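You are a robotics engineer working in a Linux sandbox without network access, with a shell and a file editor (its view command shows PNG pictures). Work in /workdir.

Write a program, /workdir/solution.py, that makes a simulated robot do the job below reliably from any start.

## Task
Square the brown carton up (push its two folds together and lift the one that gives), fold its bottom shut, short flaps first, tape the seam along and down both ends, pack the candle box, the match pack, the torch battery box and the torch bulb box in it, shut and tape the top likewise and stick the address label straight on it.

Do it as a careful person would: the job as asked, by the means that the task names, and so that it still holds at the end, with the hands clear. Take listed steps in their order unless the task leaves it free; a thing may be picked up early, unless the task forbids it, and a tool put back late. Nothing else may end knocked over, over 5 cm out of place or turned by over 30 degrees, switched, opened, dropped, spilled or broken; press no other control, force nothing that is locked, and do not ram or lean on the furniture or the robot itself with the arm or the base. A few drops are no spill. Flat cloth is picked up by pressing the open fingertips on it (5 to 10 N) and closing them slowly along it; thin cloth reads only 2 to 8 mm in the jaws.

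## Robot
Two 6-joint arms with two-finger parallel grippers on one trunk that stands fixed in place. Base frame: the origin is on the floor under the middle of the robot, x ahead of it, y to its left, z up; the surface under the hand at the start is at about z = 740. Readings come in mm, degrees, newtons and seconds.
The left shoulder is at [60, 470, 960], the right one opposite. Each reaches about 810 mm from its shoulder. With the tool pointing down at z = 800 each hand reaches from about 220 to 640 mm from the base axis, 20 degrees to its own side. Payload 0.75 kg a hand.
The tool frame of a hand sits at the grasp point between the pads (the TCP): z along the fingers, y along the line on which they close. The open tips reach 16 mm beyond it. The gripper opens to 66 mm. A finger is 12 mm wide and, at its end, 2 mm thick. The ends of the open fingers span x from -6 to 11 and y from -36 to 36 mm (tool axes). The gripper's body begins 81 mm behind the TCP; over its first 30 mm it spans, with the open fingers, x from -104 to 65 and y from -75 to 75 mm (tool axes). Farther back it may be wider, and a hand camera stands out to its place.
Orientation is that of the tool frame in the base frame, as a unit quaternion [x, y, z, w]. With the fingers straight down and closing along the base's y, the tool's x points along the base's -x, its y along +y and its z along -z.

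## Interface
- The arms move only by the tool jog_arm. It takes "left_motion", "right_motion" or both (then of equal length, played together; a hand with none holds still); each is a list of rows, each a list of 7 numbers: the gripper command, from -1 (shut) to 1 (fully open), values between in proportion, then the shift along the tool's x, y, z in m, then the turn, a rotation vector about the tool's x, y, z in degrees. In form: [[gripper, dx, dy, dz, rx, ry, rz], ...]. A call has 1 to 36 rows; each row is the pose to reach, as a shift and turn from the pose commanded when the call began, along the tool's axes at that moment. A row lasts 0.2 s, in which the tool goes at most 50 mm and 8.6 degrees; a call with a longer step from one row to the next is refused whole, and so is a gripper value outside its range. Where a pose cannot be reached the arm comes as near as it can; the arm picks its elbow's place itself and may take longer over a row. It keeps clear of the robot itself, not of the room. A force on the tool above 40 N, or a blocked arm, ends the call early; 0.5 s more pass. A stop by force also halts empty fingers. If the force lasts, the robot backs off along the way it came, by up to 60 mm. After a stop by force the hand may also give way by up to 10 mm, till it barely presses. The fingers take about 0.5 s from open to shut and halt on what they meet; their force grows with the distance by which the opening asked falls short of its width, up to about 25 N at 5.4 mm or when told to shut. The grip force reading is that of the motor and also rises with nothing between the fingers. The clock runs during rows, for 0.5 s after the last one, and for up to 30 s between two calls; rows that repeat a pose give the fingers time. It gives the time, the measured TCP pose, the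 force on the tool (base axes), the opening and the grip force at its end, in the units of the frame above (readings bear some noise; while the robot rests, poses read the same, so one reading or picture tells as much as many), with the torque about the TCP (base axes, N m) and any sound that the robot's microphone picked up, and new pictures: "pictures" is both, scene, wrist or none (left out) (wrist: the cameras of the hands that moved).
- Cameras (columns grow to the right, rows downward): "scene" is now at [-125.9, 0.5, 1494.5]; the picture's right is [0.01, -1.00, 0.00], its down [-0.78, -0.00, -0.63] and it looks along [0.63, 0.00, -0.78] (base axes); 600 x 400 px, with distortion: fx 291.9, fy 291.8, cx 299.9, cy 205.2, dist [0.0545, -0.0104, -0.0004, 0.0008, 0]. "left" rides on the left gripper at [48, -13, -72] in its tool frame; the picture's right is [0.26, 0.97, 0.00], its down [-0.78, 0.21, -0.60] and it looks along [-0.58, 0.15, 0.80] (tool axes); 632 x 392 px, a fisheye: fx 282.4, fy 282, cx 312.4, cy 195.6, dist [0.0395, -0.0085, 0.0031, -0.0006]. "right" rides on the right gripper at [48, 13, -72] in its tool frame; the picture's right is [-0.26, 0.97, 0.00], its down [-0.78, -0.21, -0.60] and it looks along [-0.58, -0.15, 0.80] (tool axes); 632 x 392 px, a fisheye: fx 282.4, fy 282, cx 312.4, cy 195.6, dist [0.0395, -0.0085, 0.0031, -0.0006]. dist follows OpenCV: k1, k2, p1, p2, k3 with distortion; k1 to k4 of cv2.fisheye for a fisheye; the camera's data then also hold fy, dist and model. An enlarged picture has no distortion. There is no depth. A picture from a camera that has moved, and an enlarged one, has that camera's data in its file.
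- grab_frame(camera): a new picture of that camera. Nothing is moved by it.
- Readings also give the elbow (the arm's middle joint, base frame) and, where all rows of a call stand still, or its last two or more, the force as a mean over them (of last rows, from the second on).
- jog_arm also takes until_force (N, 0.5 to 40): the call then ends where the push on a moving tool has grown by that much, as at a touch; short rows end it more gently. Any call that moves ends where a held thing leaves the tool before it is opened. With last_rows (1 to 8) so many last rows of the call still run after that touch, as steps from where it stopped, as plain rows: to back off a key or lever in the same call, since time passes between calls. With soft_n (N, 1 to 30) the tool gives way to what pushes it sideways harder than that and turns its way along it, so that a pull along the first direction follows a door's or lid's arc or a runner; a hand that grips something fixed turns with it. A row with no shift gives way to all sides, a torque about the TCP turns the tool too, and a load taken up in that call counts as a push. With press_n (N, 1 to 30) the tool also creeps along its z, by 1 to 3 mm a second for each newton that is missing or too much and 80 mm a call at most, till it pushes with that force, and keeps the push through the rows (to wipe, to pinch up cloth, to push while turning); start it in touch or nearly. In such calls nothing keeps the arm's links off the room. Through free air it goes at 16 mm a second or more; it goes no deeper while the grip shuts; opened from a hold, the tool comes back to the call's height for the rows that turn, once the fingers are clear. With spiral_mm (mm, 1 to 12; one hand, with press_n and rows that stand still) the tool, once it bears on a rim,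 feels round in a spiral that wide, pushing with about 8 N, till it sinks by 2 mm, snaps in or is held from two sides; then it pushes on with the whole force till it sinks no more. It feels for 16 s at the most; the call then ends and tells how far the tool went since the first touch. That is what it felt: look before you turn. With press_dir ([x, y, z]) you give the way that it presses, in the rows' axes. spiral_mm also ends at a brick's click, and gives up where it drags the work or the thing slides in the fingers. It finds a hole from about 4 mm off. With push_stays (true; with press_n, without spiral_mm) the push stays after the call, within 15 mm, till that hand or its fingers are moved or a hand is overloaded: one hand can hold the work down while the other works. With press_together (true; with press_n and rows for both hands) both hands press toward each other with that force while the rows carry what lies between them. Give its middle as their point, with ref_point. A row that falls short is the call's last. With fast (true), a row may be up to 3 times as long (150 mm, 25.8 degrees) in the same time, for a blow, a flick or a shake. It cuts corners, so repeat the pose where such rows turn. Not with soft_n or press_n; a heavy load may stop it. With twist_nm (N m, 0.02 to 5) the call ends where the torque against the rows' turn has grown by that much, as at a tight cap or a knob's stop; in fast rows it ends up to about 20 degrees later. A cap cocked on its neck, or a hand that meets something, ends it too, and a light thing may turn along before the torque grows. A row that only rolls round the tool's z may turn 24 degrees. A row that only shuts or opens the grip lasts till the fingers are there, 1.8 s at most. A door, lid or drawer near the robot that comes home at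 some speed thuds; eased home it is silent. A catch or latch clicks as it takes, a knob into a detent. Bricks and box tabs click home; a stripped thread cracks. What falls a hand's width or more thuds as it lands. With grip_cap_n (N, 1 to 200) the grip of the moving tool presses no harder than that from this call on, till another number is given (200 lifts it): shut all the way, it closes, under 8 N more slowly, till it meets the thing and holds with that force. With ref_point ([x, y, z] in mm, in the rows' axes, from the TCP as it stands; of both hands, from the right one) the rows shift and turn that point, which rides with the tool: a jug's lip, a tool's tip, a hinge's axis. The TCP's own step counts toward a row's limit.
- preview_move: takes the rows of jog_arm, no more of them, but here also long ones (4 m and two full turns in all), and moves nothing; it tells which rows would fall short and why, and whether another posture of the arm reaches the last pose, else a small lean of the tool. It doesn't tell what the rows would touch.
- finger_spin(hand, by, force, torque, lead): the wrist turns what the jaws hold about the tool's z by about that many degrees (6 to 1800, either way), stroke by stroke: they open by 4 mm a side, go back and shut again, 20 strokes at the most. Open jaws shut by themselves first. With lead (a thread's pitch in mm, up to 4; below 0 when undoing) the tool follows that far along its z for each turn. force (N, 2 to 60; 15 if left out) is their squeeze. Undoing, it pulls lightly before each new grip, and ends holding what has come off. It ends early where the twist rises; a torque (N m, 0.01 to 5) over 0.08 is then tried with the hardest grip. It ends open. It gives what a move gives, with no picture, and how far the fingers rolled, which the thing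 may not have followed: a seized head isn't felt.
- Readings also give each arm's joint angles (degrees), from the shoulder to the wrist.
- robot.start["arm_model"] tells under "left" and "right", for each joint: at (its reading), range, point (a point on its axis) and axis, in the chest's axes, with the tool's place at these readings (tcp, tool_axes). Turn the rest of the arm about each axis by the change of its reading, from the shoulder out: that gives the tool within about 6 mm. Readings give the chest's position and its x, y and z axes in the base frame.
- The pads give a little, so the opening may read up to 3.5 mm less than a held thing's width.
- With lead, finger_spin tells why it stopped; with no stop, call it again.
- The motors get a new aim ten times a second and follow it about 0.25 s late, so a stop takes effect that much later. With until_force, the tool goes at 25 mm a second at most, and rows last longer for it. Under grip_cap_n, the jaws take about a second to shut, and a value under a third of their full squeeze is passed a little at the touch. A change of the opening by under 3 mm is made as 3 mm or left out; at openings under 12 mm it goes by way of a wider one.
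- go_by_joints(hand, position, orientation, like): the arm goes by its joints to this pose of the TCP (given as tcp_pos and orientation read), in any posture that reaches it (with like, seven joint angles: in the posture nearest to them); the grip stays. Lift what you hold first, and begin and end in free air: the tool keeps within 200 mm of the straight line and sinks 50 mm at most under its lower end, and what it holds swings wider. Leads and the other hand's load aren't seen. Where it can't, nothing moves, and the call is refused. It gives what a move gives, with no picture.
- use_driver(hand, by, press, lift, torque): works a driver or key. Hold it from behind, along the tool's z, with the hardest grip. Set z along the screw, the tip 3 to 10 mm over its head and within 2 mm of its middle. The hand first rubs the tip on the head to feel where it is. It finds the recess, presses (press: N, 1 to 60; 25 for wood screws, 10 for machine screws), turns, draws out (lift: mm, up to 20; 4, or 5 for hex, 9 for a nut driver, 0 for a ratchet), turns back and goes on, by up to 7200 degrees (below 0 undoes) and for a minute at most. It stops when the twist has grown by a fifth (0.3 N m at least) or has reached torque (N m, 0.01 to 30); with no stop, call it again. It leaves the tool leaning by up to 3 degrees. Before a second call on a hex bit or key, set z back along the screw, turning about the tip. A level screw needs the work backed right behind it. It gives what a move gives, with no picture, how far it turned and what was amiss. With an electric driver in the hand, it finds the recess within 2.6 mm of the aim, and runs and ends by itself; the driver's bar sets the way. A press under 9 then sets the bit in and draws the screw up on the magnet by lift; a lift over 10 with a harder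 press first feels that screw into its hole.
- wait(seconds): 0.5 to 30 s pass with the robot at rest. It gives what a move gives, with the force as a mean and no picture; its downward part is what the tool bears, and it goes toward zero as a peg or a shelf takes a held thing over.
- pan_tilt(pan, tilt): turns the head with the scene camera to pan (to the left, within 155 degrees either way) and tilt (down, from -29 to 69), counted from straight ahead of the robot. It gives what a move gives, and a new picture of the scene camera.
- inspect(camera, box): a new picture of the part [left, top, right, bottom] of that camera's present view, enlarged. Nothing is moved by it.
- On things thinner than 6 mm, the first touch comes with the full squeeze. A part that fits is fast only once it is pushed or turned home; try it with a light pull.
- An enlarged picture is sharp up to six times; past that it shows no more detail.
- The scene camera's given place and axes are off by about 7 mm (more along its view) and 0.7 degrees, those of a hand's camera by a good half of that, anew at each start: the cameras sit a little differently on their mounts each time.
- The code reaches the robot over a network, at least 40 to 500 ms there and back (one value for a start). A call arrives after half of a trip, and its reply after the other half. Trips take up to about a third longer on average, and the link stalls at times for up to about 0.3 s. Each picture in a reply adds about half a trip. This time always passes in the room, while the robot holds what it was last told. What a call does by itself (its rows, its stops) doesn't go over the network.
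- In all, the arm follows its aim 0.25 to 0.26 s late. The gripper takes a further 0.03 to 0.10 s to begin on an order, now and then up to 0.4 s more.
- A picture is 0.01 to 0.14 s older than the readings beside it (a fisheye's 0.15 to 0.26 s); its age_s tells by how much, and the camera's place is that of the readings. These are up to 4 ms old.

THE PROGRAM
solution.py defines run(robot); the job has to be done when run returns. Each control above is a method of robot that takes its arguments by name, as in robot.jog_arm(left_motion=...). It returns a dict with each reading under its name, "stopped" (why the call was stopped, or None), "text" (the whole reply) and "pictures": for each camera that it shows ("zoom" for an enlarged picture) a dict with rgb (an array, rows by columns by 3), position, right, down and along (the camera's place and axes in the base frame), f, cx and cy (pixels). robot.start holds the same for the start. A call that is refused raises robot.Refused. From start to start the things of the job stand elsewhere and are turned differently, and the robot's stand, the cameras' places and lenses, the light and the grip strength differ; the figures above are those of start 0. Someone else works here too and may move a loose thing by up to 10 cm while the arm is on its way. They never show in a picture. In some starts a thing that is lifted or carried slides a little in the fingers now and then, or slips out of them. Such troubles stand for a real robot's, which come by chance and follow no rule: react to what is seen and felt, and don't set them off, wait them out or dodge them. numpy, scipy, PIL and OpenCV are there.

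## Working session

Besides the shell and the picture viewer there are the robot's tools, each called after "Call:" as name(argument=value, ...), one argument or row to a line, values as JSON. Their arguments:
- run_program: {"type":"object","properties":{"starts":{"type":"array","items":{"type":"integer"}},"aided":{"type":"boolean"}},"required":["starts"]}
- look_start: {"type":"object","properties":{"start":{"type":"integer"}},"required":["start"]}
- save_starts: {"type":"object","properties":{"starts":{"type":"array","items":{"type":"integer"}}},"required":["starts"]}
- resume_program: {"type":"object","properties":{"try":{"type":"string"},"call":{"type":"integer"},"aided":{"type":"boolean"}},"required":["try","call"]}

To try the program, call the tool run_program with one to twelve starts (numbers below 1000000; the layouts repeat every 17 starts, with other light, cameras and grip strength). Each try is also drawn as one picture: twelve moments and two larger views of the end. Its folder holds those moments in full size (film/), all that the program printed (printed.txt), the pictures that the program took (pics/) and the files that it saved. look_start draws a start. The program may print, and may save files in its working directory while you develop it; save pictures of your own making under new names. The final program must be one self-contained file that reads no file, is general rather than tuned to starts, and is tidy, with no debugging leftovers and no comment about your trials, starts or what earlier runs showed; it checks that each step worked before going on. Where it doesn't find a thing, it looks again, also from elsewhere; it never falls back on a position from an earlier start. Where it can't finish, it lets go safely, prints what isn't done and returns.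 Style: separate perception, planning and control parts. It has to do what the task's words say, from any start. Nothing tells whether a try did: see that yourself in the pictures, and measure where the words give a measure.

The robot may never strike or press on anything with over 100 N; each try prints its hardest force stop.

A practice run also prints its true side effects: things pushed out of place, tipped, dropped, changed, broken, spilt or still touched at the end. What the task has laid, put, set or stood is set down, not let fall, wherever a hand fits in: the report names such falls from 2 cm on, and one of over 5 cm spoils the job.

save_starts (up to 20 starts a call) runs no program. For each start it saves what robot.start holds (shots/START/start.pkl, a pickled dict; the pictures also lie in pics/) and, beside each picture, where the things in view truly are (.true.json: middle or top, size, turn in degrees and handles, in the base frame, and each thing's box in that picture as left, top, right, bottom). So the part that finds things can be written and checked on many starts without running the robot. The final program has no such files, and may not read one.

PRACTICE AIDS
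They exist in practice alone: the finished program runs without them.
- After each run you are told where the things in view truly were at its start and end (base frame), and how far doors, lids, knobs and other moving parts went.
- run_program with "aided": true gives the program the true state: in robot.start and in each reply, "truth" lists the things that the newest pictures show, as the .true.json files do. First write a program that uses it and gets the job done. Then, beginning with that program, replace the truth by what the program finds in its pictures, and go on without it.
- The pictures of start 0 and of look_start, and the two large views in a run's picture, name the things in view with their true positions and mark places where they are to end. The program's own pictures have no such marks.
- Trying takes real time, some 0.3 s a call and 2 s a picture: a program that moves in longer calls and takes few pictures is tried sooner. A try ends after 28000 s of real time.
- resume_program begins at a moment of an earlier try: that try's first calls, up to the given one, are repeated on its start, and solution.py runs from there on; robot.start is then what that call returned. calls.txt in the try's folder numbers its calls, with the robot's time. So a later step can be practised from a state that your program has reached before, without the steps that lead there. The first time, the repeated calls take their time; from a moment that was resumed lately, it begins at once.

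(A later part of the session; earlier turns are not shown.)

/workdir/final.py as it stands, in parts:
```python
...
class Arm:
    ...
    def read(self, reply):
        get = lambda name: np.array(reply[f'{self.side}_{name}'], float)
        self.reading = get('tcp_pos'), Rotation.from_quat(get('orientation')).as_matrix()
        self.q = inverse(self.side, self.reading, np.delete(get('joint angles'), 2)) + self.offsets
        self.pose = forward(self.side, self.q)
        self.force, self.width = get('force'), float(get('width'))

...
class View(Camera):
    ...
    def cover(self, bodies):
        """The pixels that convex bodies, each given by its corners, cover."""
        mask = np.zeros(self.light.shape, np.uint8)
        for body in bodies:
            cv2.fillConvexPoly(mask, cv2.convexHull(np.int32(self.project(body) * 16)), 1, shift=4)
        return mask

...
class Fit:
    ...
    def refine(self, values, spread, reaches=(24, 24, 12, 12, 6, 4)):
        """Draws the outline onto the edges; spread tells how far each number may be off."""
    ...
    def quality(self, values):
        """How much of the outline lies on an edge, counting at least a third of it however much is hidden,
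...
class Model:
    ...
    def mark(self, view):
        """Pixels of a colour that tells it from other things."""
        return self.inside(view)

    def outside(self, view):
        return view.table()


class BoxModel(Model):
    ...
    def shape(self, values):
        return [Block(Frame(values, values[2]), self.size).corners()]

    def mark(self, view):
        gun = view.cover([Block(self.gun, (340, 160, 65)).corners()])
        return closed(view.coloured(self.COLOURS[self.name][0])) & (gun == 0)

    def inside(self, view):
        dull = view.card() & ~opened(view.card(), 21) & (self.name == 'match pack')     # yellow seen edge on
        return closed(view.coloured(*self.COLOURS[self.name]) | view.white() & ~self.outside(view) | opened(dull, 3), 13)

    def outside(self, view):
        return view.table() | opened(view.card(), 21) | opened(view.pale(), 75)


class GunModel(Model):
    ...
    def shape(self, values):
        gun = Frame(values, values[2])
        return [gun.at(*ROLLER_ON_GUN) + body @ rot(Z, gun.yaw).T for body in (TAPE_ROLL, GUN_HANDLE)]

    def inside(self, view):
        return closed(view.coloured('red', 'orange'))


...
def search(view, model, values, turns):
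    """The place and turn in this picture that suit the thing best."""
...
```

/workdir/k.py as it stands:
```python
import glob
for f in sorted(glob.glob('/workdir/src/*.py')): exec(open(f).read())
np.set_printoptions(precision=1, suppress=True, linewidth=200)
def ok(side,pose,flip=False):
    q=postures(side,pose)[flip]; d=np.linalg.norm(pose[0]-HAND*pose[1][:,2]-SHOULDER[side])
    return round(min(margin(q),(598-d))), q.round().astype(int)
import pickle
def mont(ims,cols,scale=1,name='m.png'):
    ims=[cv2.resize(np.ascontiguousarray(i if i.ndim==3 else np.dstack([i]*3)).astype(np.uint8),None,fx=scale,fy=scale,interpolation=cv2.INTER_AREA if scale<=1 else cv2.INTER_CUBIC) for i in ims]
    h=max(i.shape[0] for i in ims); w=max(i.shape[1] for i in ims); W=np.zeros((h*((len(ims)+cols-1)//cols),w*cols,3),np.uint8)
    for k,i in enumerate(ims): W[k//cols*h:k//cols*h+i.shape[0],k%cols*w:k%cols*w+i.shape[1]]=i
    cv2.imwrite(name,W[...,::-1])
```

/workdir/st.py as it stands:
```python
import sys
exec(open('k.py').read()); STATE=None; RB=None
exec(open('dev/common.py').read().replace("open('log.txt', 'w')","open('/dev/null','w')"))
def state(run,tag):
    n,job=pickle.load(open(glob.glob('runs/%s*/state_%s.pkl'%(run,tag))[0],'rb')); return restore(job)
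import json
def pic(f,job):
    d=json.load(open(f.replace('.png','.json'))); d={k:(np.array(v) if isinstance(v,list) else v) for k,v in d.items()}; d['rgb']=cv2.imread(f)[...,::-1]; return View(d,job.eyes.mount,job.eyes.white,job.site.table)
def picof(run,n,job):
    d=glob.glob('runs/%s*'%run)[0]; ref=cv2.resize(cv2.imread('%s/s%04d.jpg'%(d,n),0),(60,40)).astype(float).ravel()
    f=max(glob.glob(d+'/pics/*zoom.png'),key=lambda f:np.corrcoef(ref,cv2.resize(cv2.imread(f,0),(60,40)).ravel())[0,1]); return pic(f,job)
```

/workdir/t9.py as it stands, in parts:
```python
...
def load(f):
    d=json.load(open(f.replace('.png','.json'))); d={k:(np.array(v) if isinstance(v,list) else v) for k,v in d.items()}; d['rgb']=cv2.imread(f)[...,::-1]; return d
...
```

View /workdir/m.png

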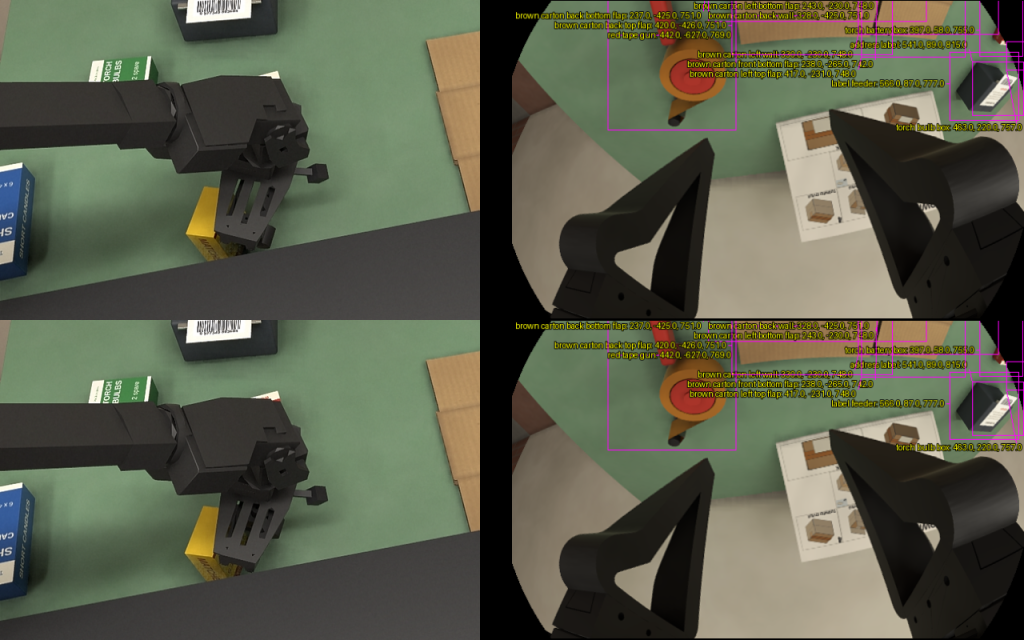

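Call:
resume_program(
  try="129_start92",
  call=92,
  aided=true,
)

```text
start 92: the program ran to its end; ended at 175 s after 1 calls; force stops 0; side effects: none; picture: runs/132_start92/film.png
truly, at the start (base frame, mm): brown carton middle [330.0, -265.0, 742.0], turned -90.0 degrees; candle box middle [289.0, 45.0, 758.0], turned -2.0 degrees; brown carton inside top [285.0, -265.0, 823.0], turned -90.0 degrees; match pack middle [525.0, -58.0, 755.0], turned 92.0 degrees; torch battery box middle [397.0, 58.0, 755.0], turned -83.0 degrees; torch bulb box middle [463.0, 220.0, 757.0], turned -5.0 degrees; address label middle [541.0, 89.0, 815.0], turned -95.0 degrees; brown carton back top flap middle [420.0, -426.0, 751.0], turned to 0.0 degrees (shut 90.0, open 0.0); brown carton back wall middle [328.0, -425.0, 751.0], turned to 178.0 degrees (shut 90.0, open 0.0); brown carton front top flap middle [421.0, -266.0, 742.0], turned to 0.0 degrees (shut 90.0, open 0.0); label feeder middle [566.0, 87.0, 777.0], turned -95.0 degrees; brown carton left top flap middle [417.0, -231.0, 748.0], turned to 0.0 degrees (shut 90.0, open 0.0); brown carton left wall middle [330.0, -230.0, 748.0], turned to 2.0 degrees (shut 90.0, open 0.0); brown carton back bottom flap middle [237.0, -425.0, 751.0], turned to 0.0 degrees (shut 90.0, open 0.0); brown carton front bottom flap middle [238.0, -265.0, 742.0], turned to 0.0 degrees (shut 90.0, open 0.0); brown carton left bottom flap middle [243.0, -230.0, 748.0], turned to 0.0 degrees (shut 90.0, open 0.0)
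truly, at the end (base frame, mm): brown carton middle [330.0, -265.0, 742.0], turned -90.0 degrees; candle box middle [300.0, 342.0, 758.0], turned 92.0 degrees; brown carton inside top [285.0, -265.0, 823.0], turned -90.0 degrees; match pack middle [244.0, 125.0, 755.0], turned 159.0 degrees; torch battery box middle [397.0, 58.0, 755.0], turned -83.0 degrees; torch bulb box middle [463.0, 220.0, 757.0], turned -5.0 degrees; address label middle [541.0, 89.0, 815.0], turned -95.0 degrees; brown carton back wall middle [328.0, -425.0, 751.0], turned to 178.0 degrees (shut 90.0, open 0.0); label feeder middle [566.0, 87.0, 777.0], turned -95.0 degrees; brown carton left bottom flap middle [243.0, -230.0, 748.0], turned to 0.0 degrees (shut 90.0, open 0.0); brown carton back top flap middle [420.0, -426.0, 751.0], turned to 0.0 degrees (shut 90.0, open 0.0); brown carton left wall middle [330.0, -230.0, 748.0], turned to 2.0 degrees (shut 90.0, open 0.0); red tape gun middle [442.0, -627.0, 769.0], turned -6.0 degrees; brown carton back bottom flap middle [237.0, -425.0, 751.0], turned to 0.0 degrees (shut 90.0, open 0.0); brown carton front bottom flap middle [238.0, -265.0, 742.0], turned to 0.0 degrees (shut 90.0, open 0.0); brown carton left top flap middle [417.0, -231.0, 748.0], turned to 0.0 degrees (shut 90.0, open 0.0)
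truly, parts that move: brown carton back top flap turns from 90 (shut) to 0 (open) degrees: 0 at the start, 0 to 0 on the way, 0 at the end; brown carton back wall turns from 90 (shut) to 0 (open) degrees: 178 at the start, 178 to 178 on the way, 178 at the end; brown carton front top flap turns from 90 (shut) to 0 (open) degrees: 0 at the start, 0 to 0 on the way, 0 at the end; brown carton left top flap turns from 90 (shut) to 0 (open) degrees: 0 at the start, 0 to 0 on the way, 0 at the end; brown carton left wall turns from 90 (shut) to 0 (open) degrees: 2 at the start, 2 to 2 on the way, 2 at the end; brown carton back bottom flap turns from 90 (shut) to 0 (open) degrees: 0 at the start, 0 to 0 on the way, 0 at the end; brown carton front bottom flap turns from 90 (shut) to 0 (open) degrees: 0 at the start, 0 to 0 on the way, 0 at the end; brown carton left bottom flap turns from 90 (shut) to 0 (open) degrees: 0 at the start, 0 to 0 on the way, 0 at the end
time: 175.0 left_tcp_pos: [264.1, 75.1, 798.5] left_orientation: [-0.56, 0.822, 0.074, 0.076] left_force: [1.6, -1.0, 3.8] left_wrist_torque: [0.21, 0.17, 0.08] left_width: 65.6 left_finger_force: 0.1 None 65.6 [1.6, -1.0, 3.8] 0.1
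[('match pack', [244.0, 125.0, 755.0], 159.0, 0)]
```

```bash
cd /workdir; cat src/35_eyes.py | cut -c1-170; sed -n 1,48p src/34_models.py; sed -n '/^def holds/,/^def take_box/p' src/39_boxes.py
```

```text
# -------------------------------------------------------- perception: looking

HEAD_TURNS = (-12, 52), (12, 46), (-36, 46)     # pan and tilt: the usual one, and others to look again from
TABLE_TOP = np.array(list(product((215, 680), (-860, 400), (TABLE,))))

# x, y, z and tilt of poses in which the head camera sees the fingertips and every joint turns a good deal.
SHOWN = {'left': ((420, 260, 885, -130, 20, 0), (330, 240, 935, -113, 75, -45), (265, 150, 1050, -150, 55, 0),
                  (250, 170, 1060, -95, 70, 0), (390, -60, 900, -115, 30, 0), (250, -103, 916, -141, 40, 0),
                  (250, -200, 915, -107, 55, 0), (258, -190, 1050, -110, 75, 0)),
         'right': ((420, -480, 896, 140, 30, 0), (390, -500, 912, 75, 40, 0), (240, -430, 1040, 85, 60, 0),
                   (266, -245, 1047, 150, 40, 0), (420, -250, 900, 120, 25, 0), (280, -142, 925, 90, 40, -45),
                   (259, 59, 902, 127, 40, 0), (250, -20, 1060, 120, 75, -45))}


class Eyes:
    """Finds things with the head camera."""

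    def __init__(self, control):
        self.control, self.mount, self.white, self.table = control, np.zeros(6), np.ones(3), None
        self.sightings = []
        self.turn(*HEAD_TURNS[0])
        self.white = self.look([TABLE_TOP], 0).colour_of_light()

    def turn(self, pan, tilt):
        self.wide = Camera(self.control.call('pan_tilt', pan=pan, tilt=tilt)['pictures']['scene'], self.mount)

    def look(self, bodies, margin):
        """An enlarged picture of these bodies with so many millimetres round them."""
        points = np.vstack(bodies)
        pixels, size = self.wide.project(points), vec(600, 400)
        extent = np.ptp(pixels, axis=0) + 2 * margin * self.wide.pixels_per_mm(points.mean(axis=0))
        half = size / 2 * np.clip((extent / size).max(), 1 / 6, 1)
        middle = np.clip((pixels.min(axis=0) + pixels.max(axis=0)) / 2, half, size - half)
        box = [int(round(x)) for x in (*(middle - half), *(middle + half))]
        return View(self.control.robot.inspect(camera='scene', box=box)['pictures']['zoom'], self.mount, self.white, self.table)

    def look_by_hand(self, arm):
        """The middle of a hand camera's view, placed by where the hand truly is."""
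        picture = dict(self.control.robot.inspect(camera=arm.side, box=[121, 50, 511, 310])['pictures']['zoom'])
        R = arm.pose[1] @ arm.reading[1].T
        picture['position'] = arm.pose[0] + R @ (picture['position'] - arm.reading[0])
        picture.update({axis: R @ picture[axis] for axis in ('right', 'down', 'along')})
        return View(picture, np.zeros(6), View(picture, np.zeros(6), np.ones(3)).colour_of_light())

    def calibrate(self):
        """Shows the camera each hand in a number of poses, so that arms and camera come to agree."""
        for arm in self.control.left, self.control.right:
            for shown in SHOWN[arm.side]:
                path = [(*pose, 1) for pose in arm.swing((vec(*shown[:3]), tilt(*shown[3:])))]
                self.control.go({arm: path}, speed=45, turn=8, pause=1)
                view = self.look(finger_ends(arm.pose), 50)
                self.sightings += [(view, arm.side, arm.q, *tip) for tip in find_fingertips(view, arm.pose).items()]
            self.control.park(arm)
        self.adjust({})

    def adjust(self, on_table):
        """Corrects camera and arms. The camera tells heights poorly; {arm: point of its tool} that touch the table help."""
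        touches = [(arm.side, arm.q - arm.offsets, point) for arm, point in on_table.items()
                   if abs(arm.point(point)[2] - TABLE) < 12]
        self.mount, offsets, misses = solve_calibration(self.sightings, touches)
        self.wide.place(self.mount)
        log('calibration', len(misses), np.median(misses).round(2), misses.max().round(1), self.mount, offsets['left'], offsets['right'])
        for arm in self.control.left, self.control.right:
            if sum(miss < 2.5 for miss, sighting in zip(misses, self.sightings) if sighting[1] == arm.side) < 7:
                raise Failed(f'the {arm.side} fingertips were not seen well enough')
            arm.correct(offsets[arm.side])

    def table_top(self):
        """The outline of the table, as far as it is seen."""
        view = self.look([TABLE_TOP], 0)
        top = cv2.morphologyEx(np.uint8(view.table() & (view.light > .6)), cv2.MORPH_OPEN, np.ones((5, 5)))
        _, parts, sizes, _ = cv2.connectedComponentsWithStats(top)
        large = (sizes[parts, cv2.CC_STAT_AREA] > top.sum() / 10) & (top > 0)
        self.table = np.float32(view.on_level(cv2.convexHull(cv2.findNonZero(np.uint8(large)))[:, 0], 0)[:, :2])
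        return self.table

    def check(self, model, expected):
        """The numbers of a thing that should be about as expected but may have been moved; None if it is not seen."""
        view = self.look(model.shape(expected), 45)
        values = measure(view, model, [vec(*expected), *search(view, model, expected, (0, -8, 8))[:1]])
        return self.around(model, expected, 150, range(-40, 41, 10)) if values is None else values

    def around(self, model, values, margin, turns):
        values = search(self.look(model.shape(values), margin), model, values, turns)[0]
        view = self.look(model.shape(values), 45)
        return measure(view, model, search(view, model, values, turns)[:3])

    def find(self, model, expected=None, busy=()):
        """Finds a thing: where it is expected, then all over the table with the head turned and
        the hands that are not busy aside."""
        values = None if expected is None else self.check(model, expected)
        start = model.usual if expected is None else expected
        turns = range(-model.period // 2, model.period // 2, 10)
        for index, head in enumerate(HEAD_TURNS):
            if values is not None:
                break
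            self.control.park(*[arm for arm in (self.control.right, self.control.left) if arm not in busy])
            if index:
                self.turn(*head)
            values = self.around(model, search(self.look([TABLE_TOP], 0), model, start, turns)[0], 90, turns)
            if index:
                self.turn(*HEAD_TURNS[0])
        if values is None:
            raise Failed(f'the {model.name} was not found')
        values[2] = start[2] + wrap(values[2] - start[2], model.period)
        return values


# ------------------------------------------------- perception: what is sought

def closed(mask, size=5):
    return cv2.morphologyEx(np.uint8(mask), cv2.MORPH_CLOSE, np.ones((size, size))) > 0


def opened(mask, size):
    return ~closed(~mask, size)


class Model:
    """How a thing looks. Its numbers are x, y, yaw and then those of its parts that move."""
    period, usual = 180, (400, 0, -80)      # the turn after which it looks the same; where a search sets out
    spread = 15, 15, 10
    least_outline, most_stray = .65, .09

    def mark(self, view):
        """Pixels of a colour that tells it from other things."""
        return self.inside(view)

    def outside(self, view):
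        return view.table()


class BoxModel(Model):
    COLOURS = {'candle box': ('blue',), 'torch bulb box': ('green',),
               'match pack': ('yellow', 'pale yellow', 'orange', 'red'), 'torch battery box': ('red',)}
    least_outline, most_stray = .6, .18     # white in the shade looks like the table

    def __init__(self, name, size, gun):
        self.name, self.size, self.gun = name, size, gun

    def shape(self, values):
        return [Block(Frame(values, values[2]), self.size).corners()]

    def mark(self, view):
        gun = view.cover([Block(self.gun, (340, 160, 65)).corners()])
        return closed(view.coloured(self.COLOURS[self.name][0])) & (gun == 0)

    def inside(self, view):
        dull = view.card() & ~opened(view.card(), 21) & (self.name == 'match pack')     # yellow seen edge on
        return closed(view.coloured(*self.COLOURS[self.name]) | view.white() & ~self.outside(view) | opened(dull, 3), 13)

    def outside(self, view):
        return view.table() | opened(view.card(), 21) | opened(view.pale(), 75)

def holds(arm, box):
    return box.size[0] - 6 < arm.width < box.size[0] + 4


def take_box(job, name, grasp):
```

```bash
cd /workdir && sed -n '/^class View/,$p' src/32_fit.py | cut -c1-170; cat t25.py | cut -c1-220; cat mkset.py | cut -c1-220
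```

```text
class View(Camera):
    """An enlarged picture, freed of its colour cast."""

    def __init__(self, picture, mount, white, table=None):
        super().__init__(picture, mount)
        self.rgb = (cv2.GaussianBlur(np.float32(picture['rgb']), (0, 0), .9) + 1) / np.float32(white)
        self.red, self.blue = (np.log(self.rgb[..., channel] / self.rgb[..., 1]) for channel in (0, 2))
        self.light = self.rgb.max(axis=2)               # 1 on the table
        self.colourful = self.light - self.rgb.min(axis=2)
        self.floor = np.zeros(self.light.shape, bool)   # it may be as brown as card
        if table is not None:
            self.floor = self.cover([np.array([(x, y, TABLE + z) for x, y in table for z in (0, 280)])]) == 0

    def tinted(self, red, blue):
        return (red[0] < self.red) & (self.red < red[1]) & (blue[0] < self.blue) & (self.blue < blue[1])

    def colour_of_light(self):
        """For a picture that still has its colour cast: what the table tells of it."""
        table = self.tinted((-.45, .06), (-.55, 0)) & (self.red + self.blue < -.28) & (self.light > 45)
        if table.mean() < .03:
            raise Failed('the table is not in sight')
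        return np.median(self.rgb[table], axis=0) / np.exp(np.insert(TABLE_TINT, 1, 0))

    def coloured(self, *names):
        return np.any([self.tinted(*TINTS[name]) for name in names], axis=0) & (self.colourful > .13)

    def table(self):
        return self.tinted((-.38, -.05), (-.42, -.12)) & (self.colourful > .05)

    def card(self):
        return self.tinted((.02, .5), (-.8, -.24)) & (self.red + self.blue < 0) & (self.colourful > .1) & ~self.floor

    def tape(self):
        return (self.red - self.blue > .98) & (self.red > .3) & (self.colourful > .1)

    def white(self):
        return self.tinted((-.12, .12), (-.22, .15)) & (self.light > .85)

    def pale(self):
        """Paper and the room's wall."""
        return self.tinted((-.12, .22), (-.3, .15)) & (self.light > .6)

    def grey(self):
        """The robot and the label feeder."""
        return (self.colourful < .1) & (self.light < .85)

    def cover(self, bodies):
        """The pixels that convex bodies, each given by its corners, cover."""
        mask = np.zeros(self.light.shape, np.uint8)
        for body in bodies:
            cv2.fillConvexPoly(mask, cv2.convexHull(np.int32(self.project(body) * 16)), 1, shift=4)
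        return mask

    def outline(self, bodies, spacing=4):
        """Points of the bodies' joint outline, as weights of their corners, and the outward normals there."""
        corners = self.project(np.vstack(bodies))
        weights, normals, first, single = [], [], 0, np.eye(len(corners))
        for body in bodies:
            hull = cv2.convexHull(np.float32(corners[first:first + len(body)]), returnPoints=False)[:, 0] + first
            first += len(body)
            for a, b in zip(hull, np.roll(hull, -1)):
                edge = corners[b] - corners[a]
                count = int(np.linalg.norm(edge) / spacing + .7)
                shares = (np.arange(count) + .5) / max(count, 1)
                weights += list(np.outer(1 - shares, single[a]) + np.outer(shares, single[b]))
                normals += [unit((edge[1], -edge[0]))] * count if count else []
        weights, normals = np.array(weights), np.array(normals)
        free = across(1 - self.cover(bodies), weights @ corners, normals, vec(2, 5)).min(axis=1) > .9
        return weights[free], normals[free]


def across(image, pixels, normals, steps):
    """The image's values along short lines through these pixels."""
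    at = np.float32(pixels[:, None] + normals[:, None] * steps[:, None])
    return cv2.remap(np.float32(image), at[..., 0], at[..., 1], cv2.INTER_LINEAR)


class Fit:
    """Fits a shape, a function from numbers to convex bodies, to a picture. Of its pixels some show the
    thing's colours (inside), some what can only lie behind it (outside); the rest may hide it."""

    def __init__(self, view, shape, inside, outside):
        self.view, self.shape = view, shape
        self.inside, self.outside = np.float32(inside), np.float32(outside & ~inside)

    def slide(self, values, weight=1):
        """The shift in pixels at which the shape covers the thing best, and how many pixels speak for it.
        Those of the thing's own colours count with this weight."""
        mask = self.view.cover(self.shape(values))
        wider = cv2.dilate(mask, np.ones((13, 13)))
        left, top, width, height = cv2.boundingRect(wider)
        if not width:
            return np.zeros(2), -np.inf
        body, rim = (np.float32(part)[top:top + height, left:left + width] for part in (mask, wider - mask))
        score = sum(cv2.matchTemplate(np.pad(image, 60), stencil, cv2.TM_CCORR)
                    for image, stencil in ((self.inside, weight * body - rim), (self.outside, rim / weight ** 2 - body)))
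        _, best, _, corner = cv2.minMaxLoc(score)
        return vec(*corner) - 60 - (left, top), best

    def edges(self, pixels, normals, reach):
        """How far along each normal the thing's edge lies, and whether there is one."""
        steps = np.arange(-reach - 4, reach + 5.)
        inner, outer = (cv2.blur(across(image, pixels, normals, steps), (3, 1)) for image in (self.inside, self.outside))
        strength = inner[:, 2:-6] * outer[:, 6:-2]
        best = np.argmax(strength * (1 - .3 * abs(steps[4:-4]) / reach), axis=1)
        near = strength ** 4 * (abs(np.arange(strength.shape[1]) - best[:, None]) <= 2) + 1e-12
        return near @ steps[4:-4] / near.sum(axis=1), strength.max(axis=1) > .35

    def refine(self, values, spread, reaches=(24, 24, 12, 12, 6, 4)):
        """Draws the outline onto the edges; spread tells how far each number may be off."""
        start = values = vec(*values)
        spread = vec(*spread)
        corners = lambda at: self.view.project(np.vstack(self.shape(at)))
        for reach in reaches:
            weights, normals = self.view.outline(self.shape(values))
            if not len(normals):
                break
            here = corners(values)
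            gaps, found = self.edges(weights @ here, normals, reach)
            slopes = np.column_stack([((weights @ (corners(values + nudge) - here)) * normals).sum(axis=1) * 100
                                      for nudge in np.diag(spread) / 100])
            step = np.zeros(len(values))
            for _ in range(4):
                trust = found / (1 + ((gaps - slopes @ step) / (reach / 3)) ** 2) / 20
                step = np.linalg.solve(slopes.T * trust @ slopes + np.eye(len(step)),
                                       slopes.T @ (trust * gaps) + (start - values) / spread)
            values = values + step * spread
        return values

    def quality(self, values):
        """How much of the outline lies on an edge, counting at least a third of it however much is hidden,
        and the share of the shape that shows its background."""
        bodies = self.shape(values)
        weights, normals = self.view.outline(bodies)
        if not len(normals):
            return 0., 1.
        pixels = weights @ self.view.project(np.vstack(bodies))
        gaps, found = self.edges(pixels, normals, 5)
        found &= abs(gaps) < 3.5
        in_sight = found | (across(self.inside + self.outside, pixels, normals, vec(-4, 4)).min(axis=1) > .9)
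        return found.mean() / max(in_sight.mean(), 1 / 3), self.outside[self.view.cover(bodies) > 0].mean()
exec(open('st.py').read())
S=pickle.load(open('boxset.pkl','rb')); jobs={}; rng=np.random.default_rng(0); res=[]; ims=[]; cnt={}
for run,n,f,name,t in S:
    if len(sys.argv)>1 and sys.argv[1] not in name: continue
    cnt[run,name]=cnt.get((run,name),0)+1
    if cnt[run,name]>8: continue
    job=jobs.setdefault(run,None) or state(run,'surveyed'); jobs[run]=job
    v=pic(f,job); m=BoxModel(name,BOXES[name],job.gun); Q=[]
    seen=lambda view,model,values,o,s: Q.append((values,o,s))
    e=vec(*t)+rng.normal(0,3,3)
    measure(v,m,[e,*search(v,m,e,(0,-8,8))[:1]]); val,o,s=Q[0]
    d=val-t; d[2]=wrap(d[2],180); res.append((name,*d,o,s))
    if o<.8 or s>.08 or np.hypot(*d[:2])>7 or abs(d[2])>4:
        print(run,n,name,d,'%.2f %.2f'%(o,s))
        if len(ims)<16:
            im=np.uint8(np.clip(v.rgb*118,0,255)); k=np.zeros_like(im); k[m.outside(v)]=(0,0,200); k[m.inside(v)]=(255,255,255)
            w,nn=v.outline(m.shape(val))
            for p in w@v.project(np.vstack(m.shape(val))): cv2.circle(k,tuple(np.int32(p)),1,(255,0,0),-1)
            ims+=[im[70:330,150:450],k[70:330,150:450]]
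for name in BOXES:
    r=np.array([x[1:] for x in res if x[0]==name])
    if len(r): print(name,len(r),r[:,:3].mean(0),r[:,:3].std(0),np.percentile(r[:,3],(0,5,50)).round(2).tolist(),np.percentile(r[:,4],(50,95,100)).round(2).tolist())
if ims: mont(ims,6,.7)
exec(open('st.py').read())
import re,os
out=[]
for d in sorted(glob.glob('runs/10[456]_start*')):
    run=d.split('/')[1]
    try: job=state(run,'surveyed')
    except Exception: continue
    fs=sorted(glob.glob(d+'/pics/*zoom.png')); th=np.array([cv2.resize(cv2.imread(f,0),(60,40)).ravel() for f in fs],float); th-=th.mean(1,keepdims=True); th/=np.linalg.norm(th,axis=1,keepdims=True)
    k=0
    for l in open(d+'/log.txt'):
        m=re.match(r'\s+#(\d+) see (candle box|match pack|torch bulb box|torch battery box|tape gun) \((.*?)\) q(\S+) (\S+) \| \((.*?)\) (\S+) t(\d+)',l)
        if not m or int(m[8])>5: continue
        ref=cv2.resize(cv2.imread('%s/s%04d.jpg'%(d,int(m[1])),0),(60,40)).astype(float).ravel()
        f=fs[np.argmax(th@(ref-ref.mean()))]
        out.append((run,int(m[1]),f,m[2],[*eval(m[6])[:2],float(m[7])]))
pickle.dump(out,open('boxset.pkl','wb')); print(len(out))
```

```bash
cd /workdir && sed -n '/^def search/,$p' src/34_models.py | cut -c1-170; grep -n "def seen" -A10 dev/common.py | cut -c1-260; sed -n '/^class Frame/,/^def /p' src/30_things.py; sed -n '/def gap/,+8p' src/30_things.py
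```

```text
def search(view, model, values, turns):
    """The place and turn in this picture that suit the thing best."""
    fit, trials = Fit(view, model.shape, model.mark(view), model.outside(view)), []
    for turn in turns:
        trial = vec(*values) + np.eye(len(values))[2] * turn
        shift, score = fit.slide(trial, 3)
        middle = np.vstack(model.shape(trial)).mean(axis=0)
        trial[:2] += (view.on_level(view.project(middle) + shift, middle[2] - TABLE) - middle)[:2]
        trials.append((score, trial))
    return [trial for _, trial in sorted(trials, key=lambda pair: -pair[0])]


def measure(view, model, trials):
    """The thing's numbers, refined from the best of these trials; None if the picture does not bear them out."""
    fit = Fit(view, model.shape, model.inside(view), model.outside(view))
    results = [fit.refine(trial, model.spread) for trial in trials]
    qualities, mark = np.array([fit.quality(values) for values in results]), model.mark(view)
    marks = [mark[view.cover(model.shape(values)) > 0] for values in results]
    explained = vec(*map(np.sum, marks))
    best = np.argmax(qualities @ (1, -3) + 2 * explained / max(explained.max(), 1))
    values, (outline, stray) = results[best], qualities[best]
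    seen(view, model, values, outline, stray)
    if outline < model.least_outline or stray > model.most_stray or explained[best] <= .15 * marks[best].size:
        return None
    return values
90:def seen(view, model, values, outline, stray):
91-    im = np.uint8(np.clip(view.rgb * 118, 0, 255)); w, n = view.outline(model.shape(values))
92-    if len(n):
93-        for p in w @ view.project(np.vstack(model.shape(values))): cv2.circle(im, tuple(np.int32(p * 16)), 16, (255, 0, 255), -1, shift=4)
94-    cv2.imwrite('s%04d.jpg' % RB.n, im[..., ::-1])
95-    t = RB.truth.get({'tape gun': 'red tape gun', 'carton': 'brown carton'}.get(model.name, model.name))
96-    log('   #%d see %s %s q%.2f %.2f' % (RB.n, model.name, ii(values), outline, stray), '|', tline() if model.name == 'carton' else t and '%s %s t%s' % (ii(t['centre']), t['yaw'], t['tilt']))
97-def peek(p, half=55, tag=''):
98-    v = JOB().eyes.look([np.array([p])], half * 2.9); cv2.imwrite('s%04d.jpg' % RB.n, np.uint8(np.clip(v.rgb * 118, 0, 255))[..., ::-1]); log('   #%d [%s]' % (RB.n, tag), tline())
99-def JOB(): return THE_JOB
100-def play(robot, *steps):
class Frame:
    """A place on the table with a turn: s runs along e1, t along e2, which a carton's skew turns towards e1."""

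    def __init__(self, centre, yaw, skew=0.):
        self.centre, self.yaw, self.skew = vec(centre[0], centre[1], TABLE), yaw, skew
        self.e1, self.e2 = heading(yaw), heading(yaw + 90 - skew)

    def at(self, s, t, height=0):
        return self.centre + s * self.e1 + t * self.e2 + height * Z

    def local(self, point):
        d = point - self.centre
        return vec(d @ self.e1, d @ self.e2, d[2])

    def crease(self, side, height):
        """For a standing carton: the middle of a wall's upper crease, and the ways out of and along that wall."""
        s, t = WALLS[side]
        along = self.e2 if s else self.e1
        out = np.cross(along, Z) * (s - t)
        return self.at(s * HALF_LONG, t * HALF_WIDE, height - 4 * abs(s)), out, along

    def is_near(self, other, mm, degrees):
        return np.linalg.norm(self.centre - other.centre) < mm and abs(wrap(self.yaw - other.yaw)) < degrees

    def towards(self, other, share):
        return Frame(self.centre + (other.centre - self.centre) * share, self.yaw + (other.yaw - self.yaw) * share)


def on_flap(hinge, out, angle, radius, off=0):
    def gap(self, other):
        return min(self.distance(other.outline()), other.distance(self.outline()))


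BASE_PLATE = Block(Frame((-135, 0), 0), (600, 1600, 93))
```

```bash
cd /workdir && cat > t34.py <<'EOF'
exec(open('st.py').read())
from multiprocessing import Pool
cv2.setNumThreads(1)
S=pickle.load(open('boxset.pkl','rb')); jobs={}
def lies(name):
    w,l,h=BOXES[name]; return (w,l,h),(h,l,w),(w,h,l)
def scores(v,name,gun,t):
    out=[]
    for size in lies(name):
        m=BoxModel(name,size,gun); fit=Fit(v,m.shape,m.inside(v),m.outside(v)); mark=m.mark(v)
        for tr in search(v,m,t,range(-90,90,10))[:3]:
            r=fit.refine(tr,m.spread); out.append((*fit.quality(r),mark[v.cover(m.shape(r))>0].sum(),*r))
    out=np.array(out); sc=out[:,0]-3*out[:,1]+2*out[:,2]/out[:,2].max()
    k=sc.reshape(3,3).argmax(1)+[0,3,6]
    return sc[k],out[k]
def one(a):
    run,n,f,name,t=a
    if run not in jobs: jobs[run]=state(run,'surveyed')
    job=jobs[run]; sc,o=scores(pic(f,job),name,job.gun,t)
    return run,n,name,sc,o
if __name__=='__main__':
    print(len(S))
    R=Pool(4).map(one,S[::2],8)
    for name in BOXES:
        d=np.array([r[3][0]-r[3][1:] for r in R if r[2]==name]); print(name,len(d),np.percentile(d,(0,5,25,50),axis=0).T.round(2).tolist())
    for r in R:
        if r[3][0]-r[3][1:].max()<.1: print(r[:3],r[3].round(2).tolist(),r[4][:,:2].round(2).tolist())
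EOF
nproc; time python3 t34.py 2>&1 | tail -40 | cut -c1-200
```

```text
2
402
multiprocessing.pool.RemoteTraceback: 
"""
Traceback (most recent call last):
  File "/workdir/t34.py", line 19, in one
    job=jobs[run]; sc,o=scores(pic(f,job),name,job.gun,t)
                        ~~~~~~^^^^^^^^^^^^^^^^^^^^^^^^^^^
  File "/workdir/t34.py", line 9, in scores
    for size in lies(name):
                ~~~~^^^^^^
  File "/workdir/t34.py", line 6, in lies
    w,l,h=BOXES[name]; return (w,l,h),(h,l,w),(w,h,l)
          ~~~~~^^^^^^
KeyError: 'tape gun'
"""

The above exception was the direct cause of the following exception:

Traceback (most recent call last):
  File "/workdir/t34.py", line 23, in <module>
    R=Pool(4).map(one,S[::2],8)
KeyError: 'tape gun'
real	0m27.274s
user	0m50.531s
sys	0m2.351s
```

```bash
cd /workdir && ls && wc -l src/*
```

```text
__pycache__
all.sh
b.sh
boxset.pkl
dev
dry.py
dry_mocks.py
e.py
ex
f.sh
final.py
g.sh
k.py
keep
kin.py
lay.py
m.png
m0.png
m1.png
m2.png
mk.sh
mkset.py
mont.py
pics
plot.py
pv.py
rep.py
runs
s.sh
shots
sites.pkl
solution.py
src
st.py
start0
strip.py
sum.sh
t1.py
t10.py
t11.py
t12.py
t13.py
t14.py
t15.py
t16.py
t17.py
t18.py
t19.py
t2.py
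t20.py
t21.py
t22.py
t23.py
t24.py
t25.py
t26.py
t27.py
t3.py
t30.py
t31.py
t32.py
t33.py
t34.py
t4.py
t5.py
t6.py
t7.py
t8.py
t8.sh
t8b.sh
t9.py
tapes.py
v.sh
    82 src/00_base.py
    95 src/10_arm.py
   303 src/20_control.py
    99 src/30_things.py
   181 src/32_fit.py
    66 src/33_calibrate.py
   195 src/34_models.py
   108 src/35_eyes.py
   219 src/38_plan.py
   240 src/39_boxes.py
   132 src/40_square.py
   123 src/41_turn.py
   286 src/42_flaps.py
   115 src/45_tape.py
   198 src/50_gun.py
   120 src/55_label.py
    53 src/60_run.py
  2615 total
```

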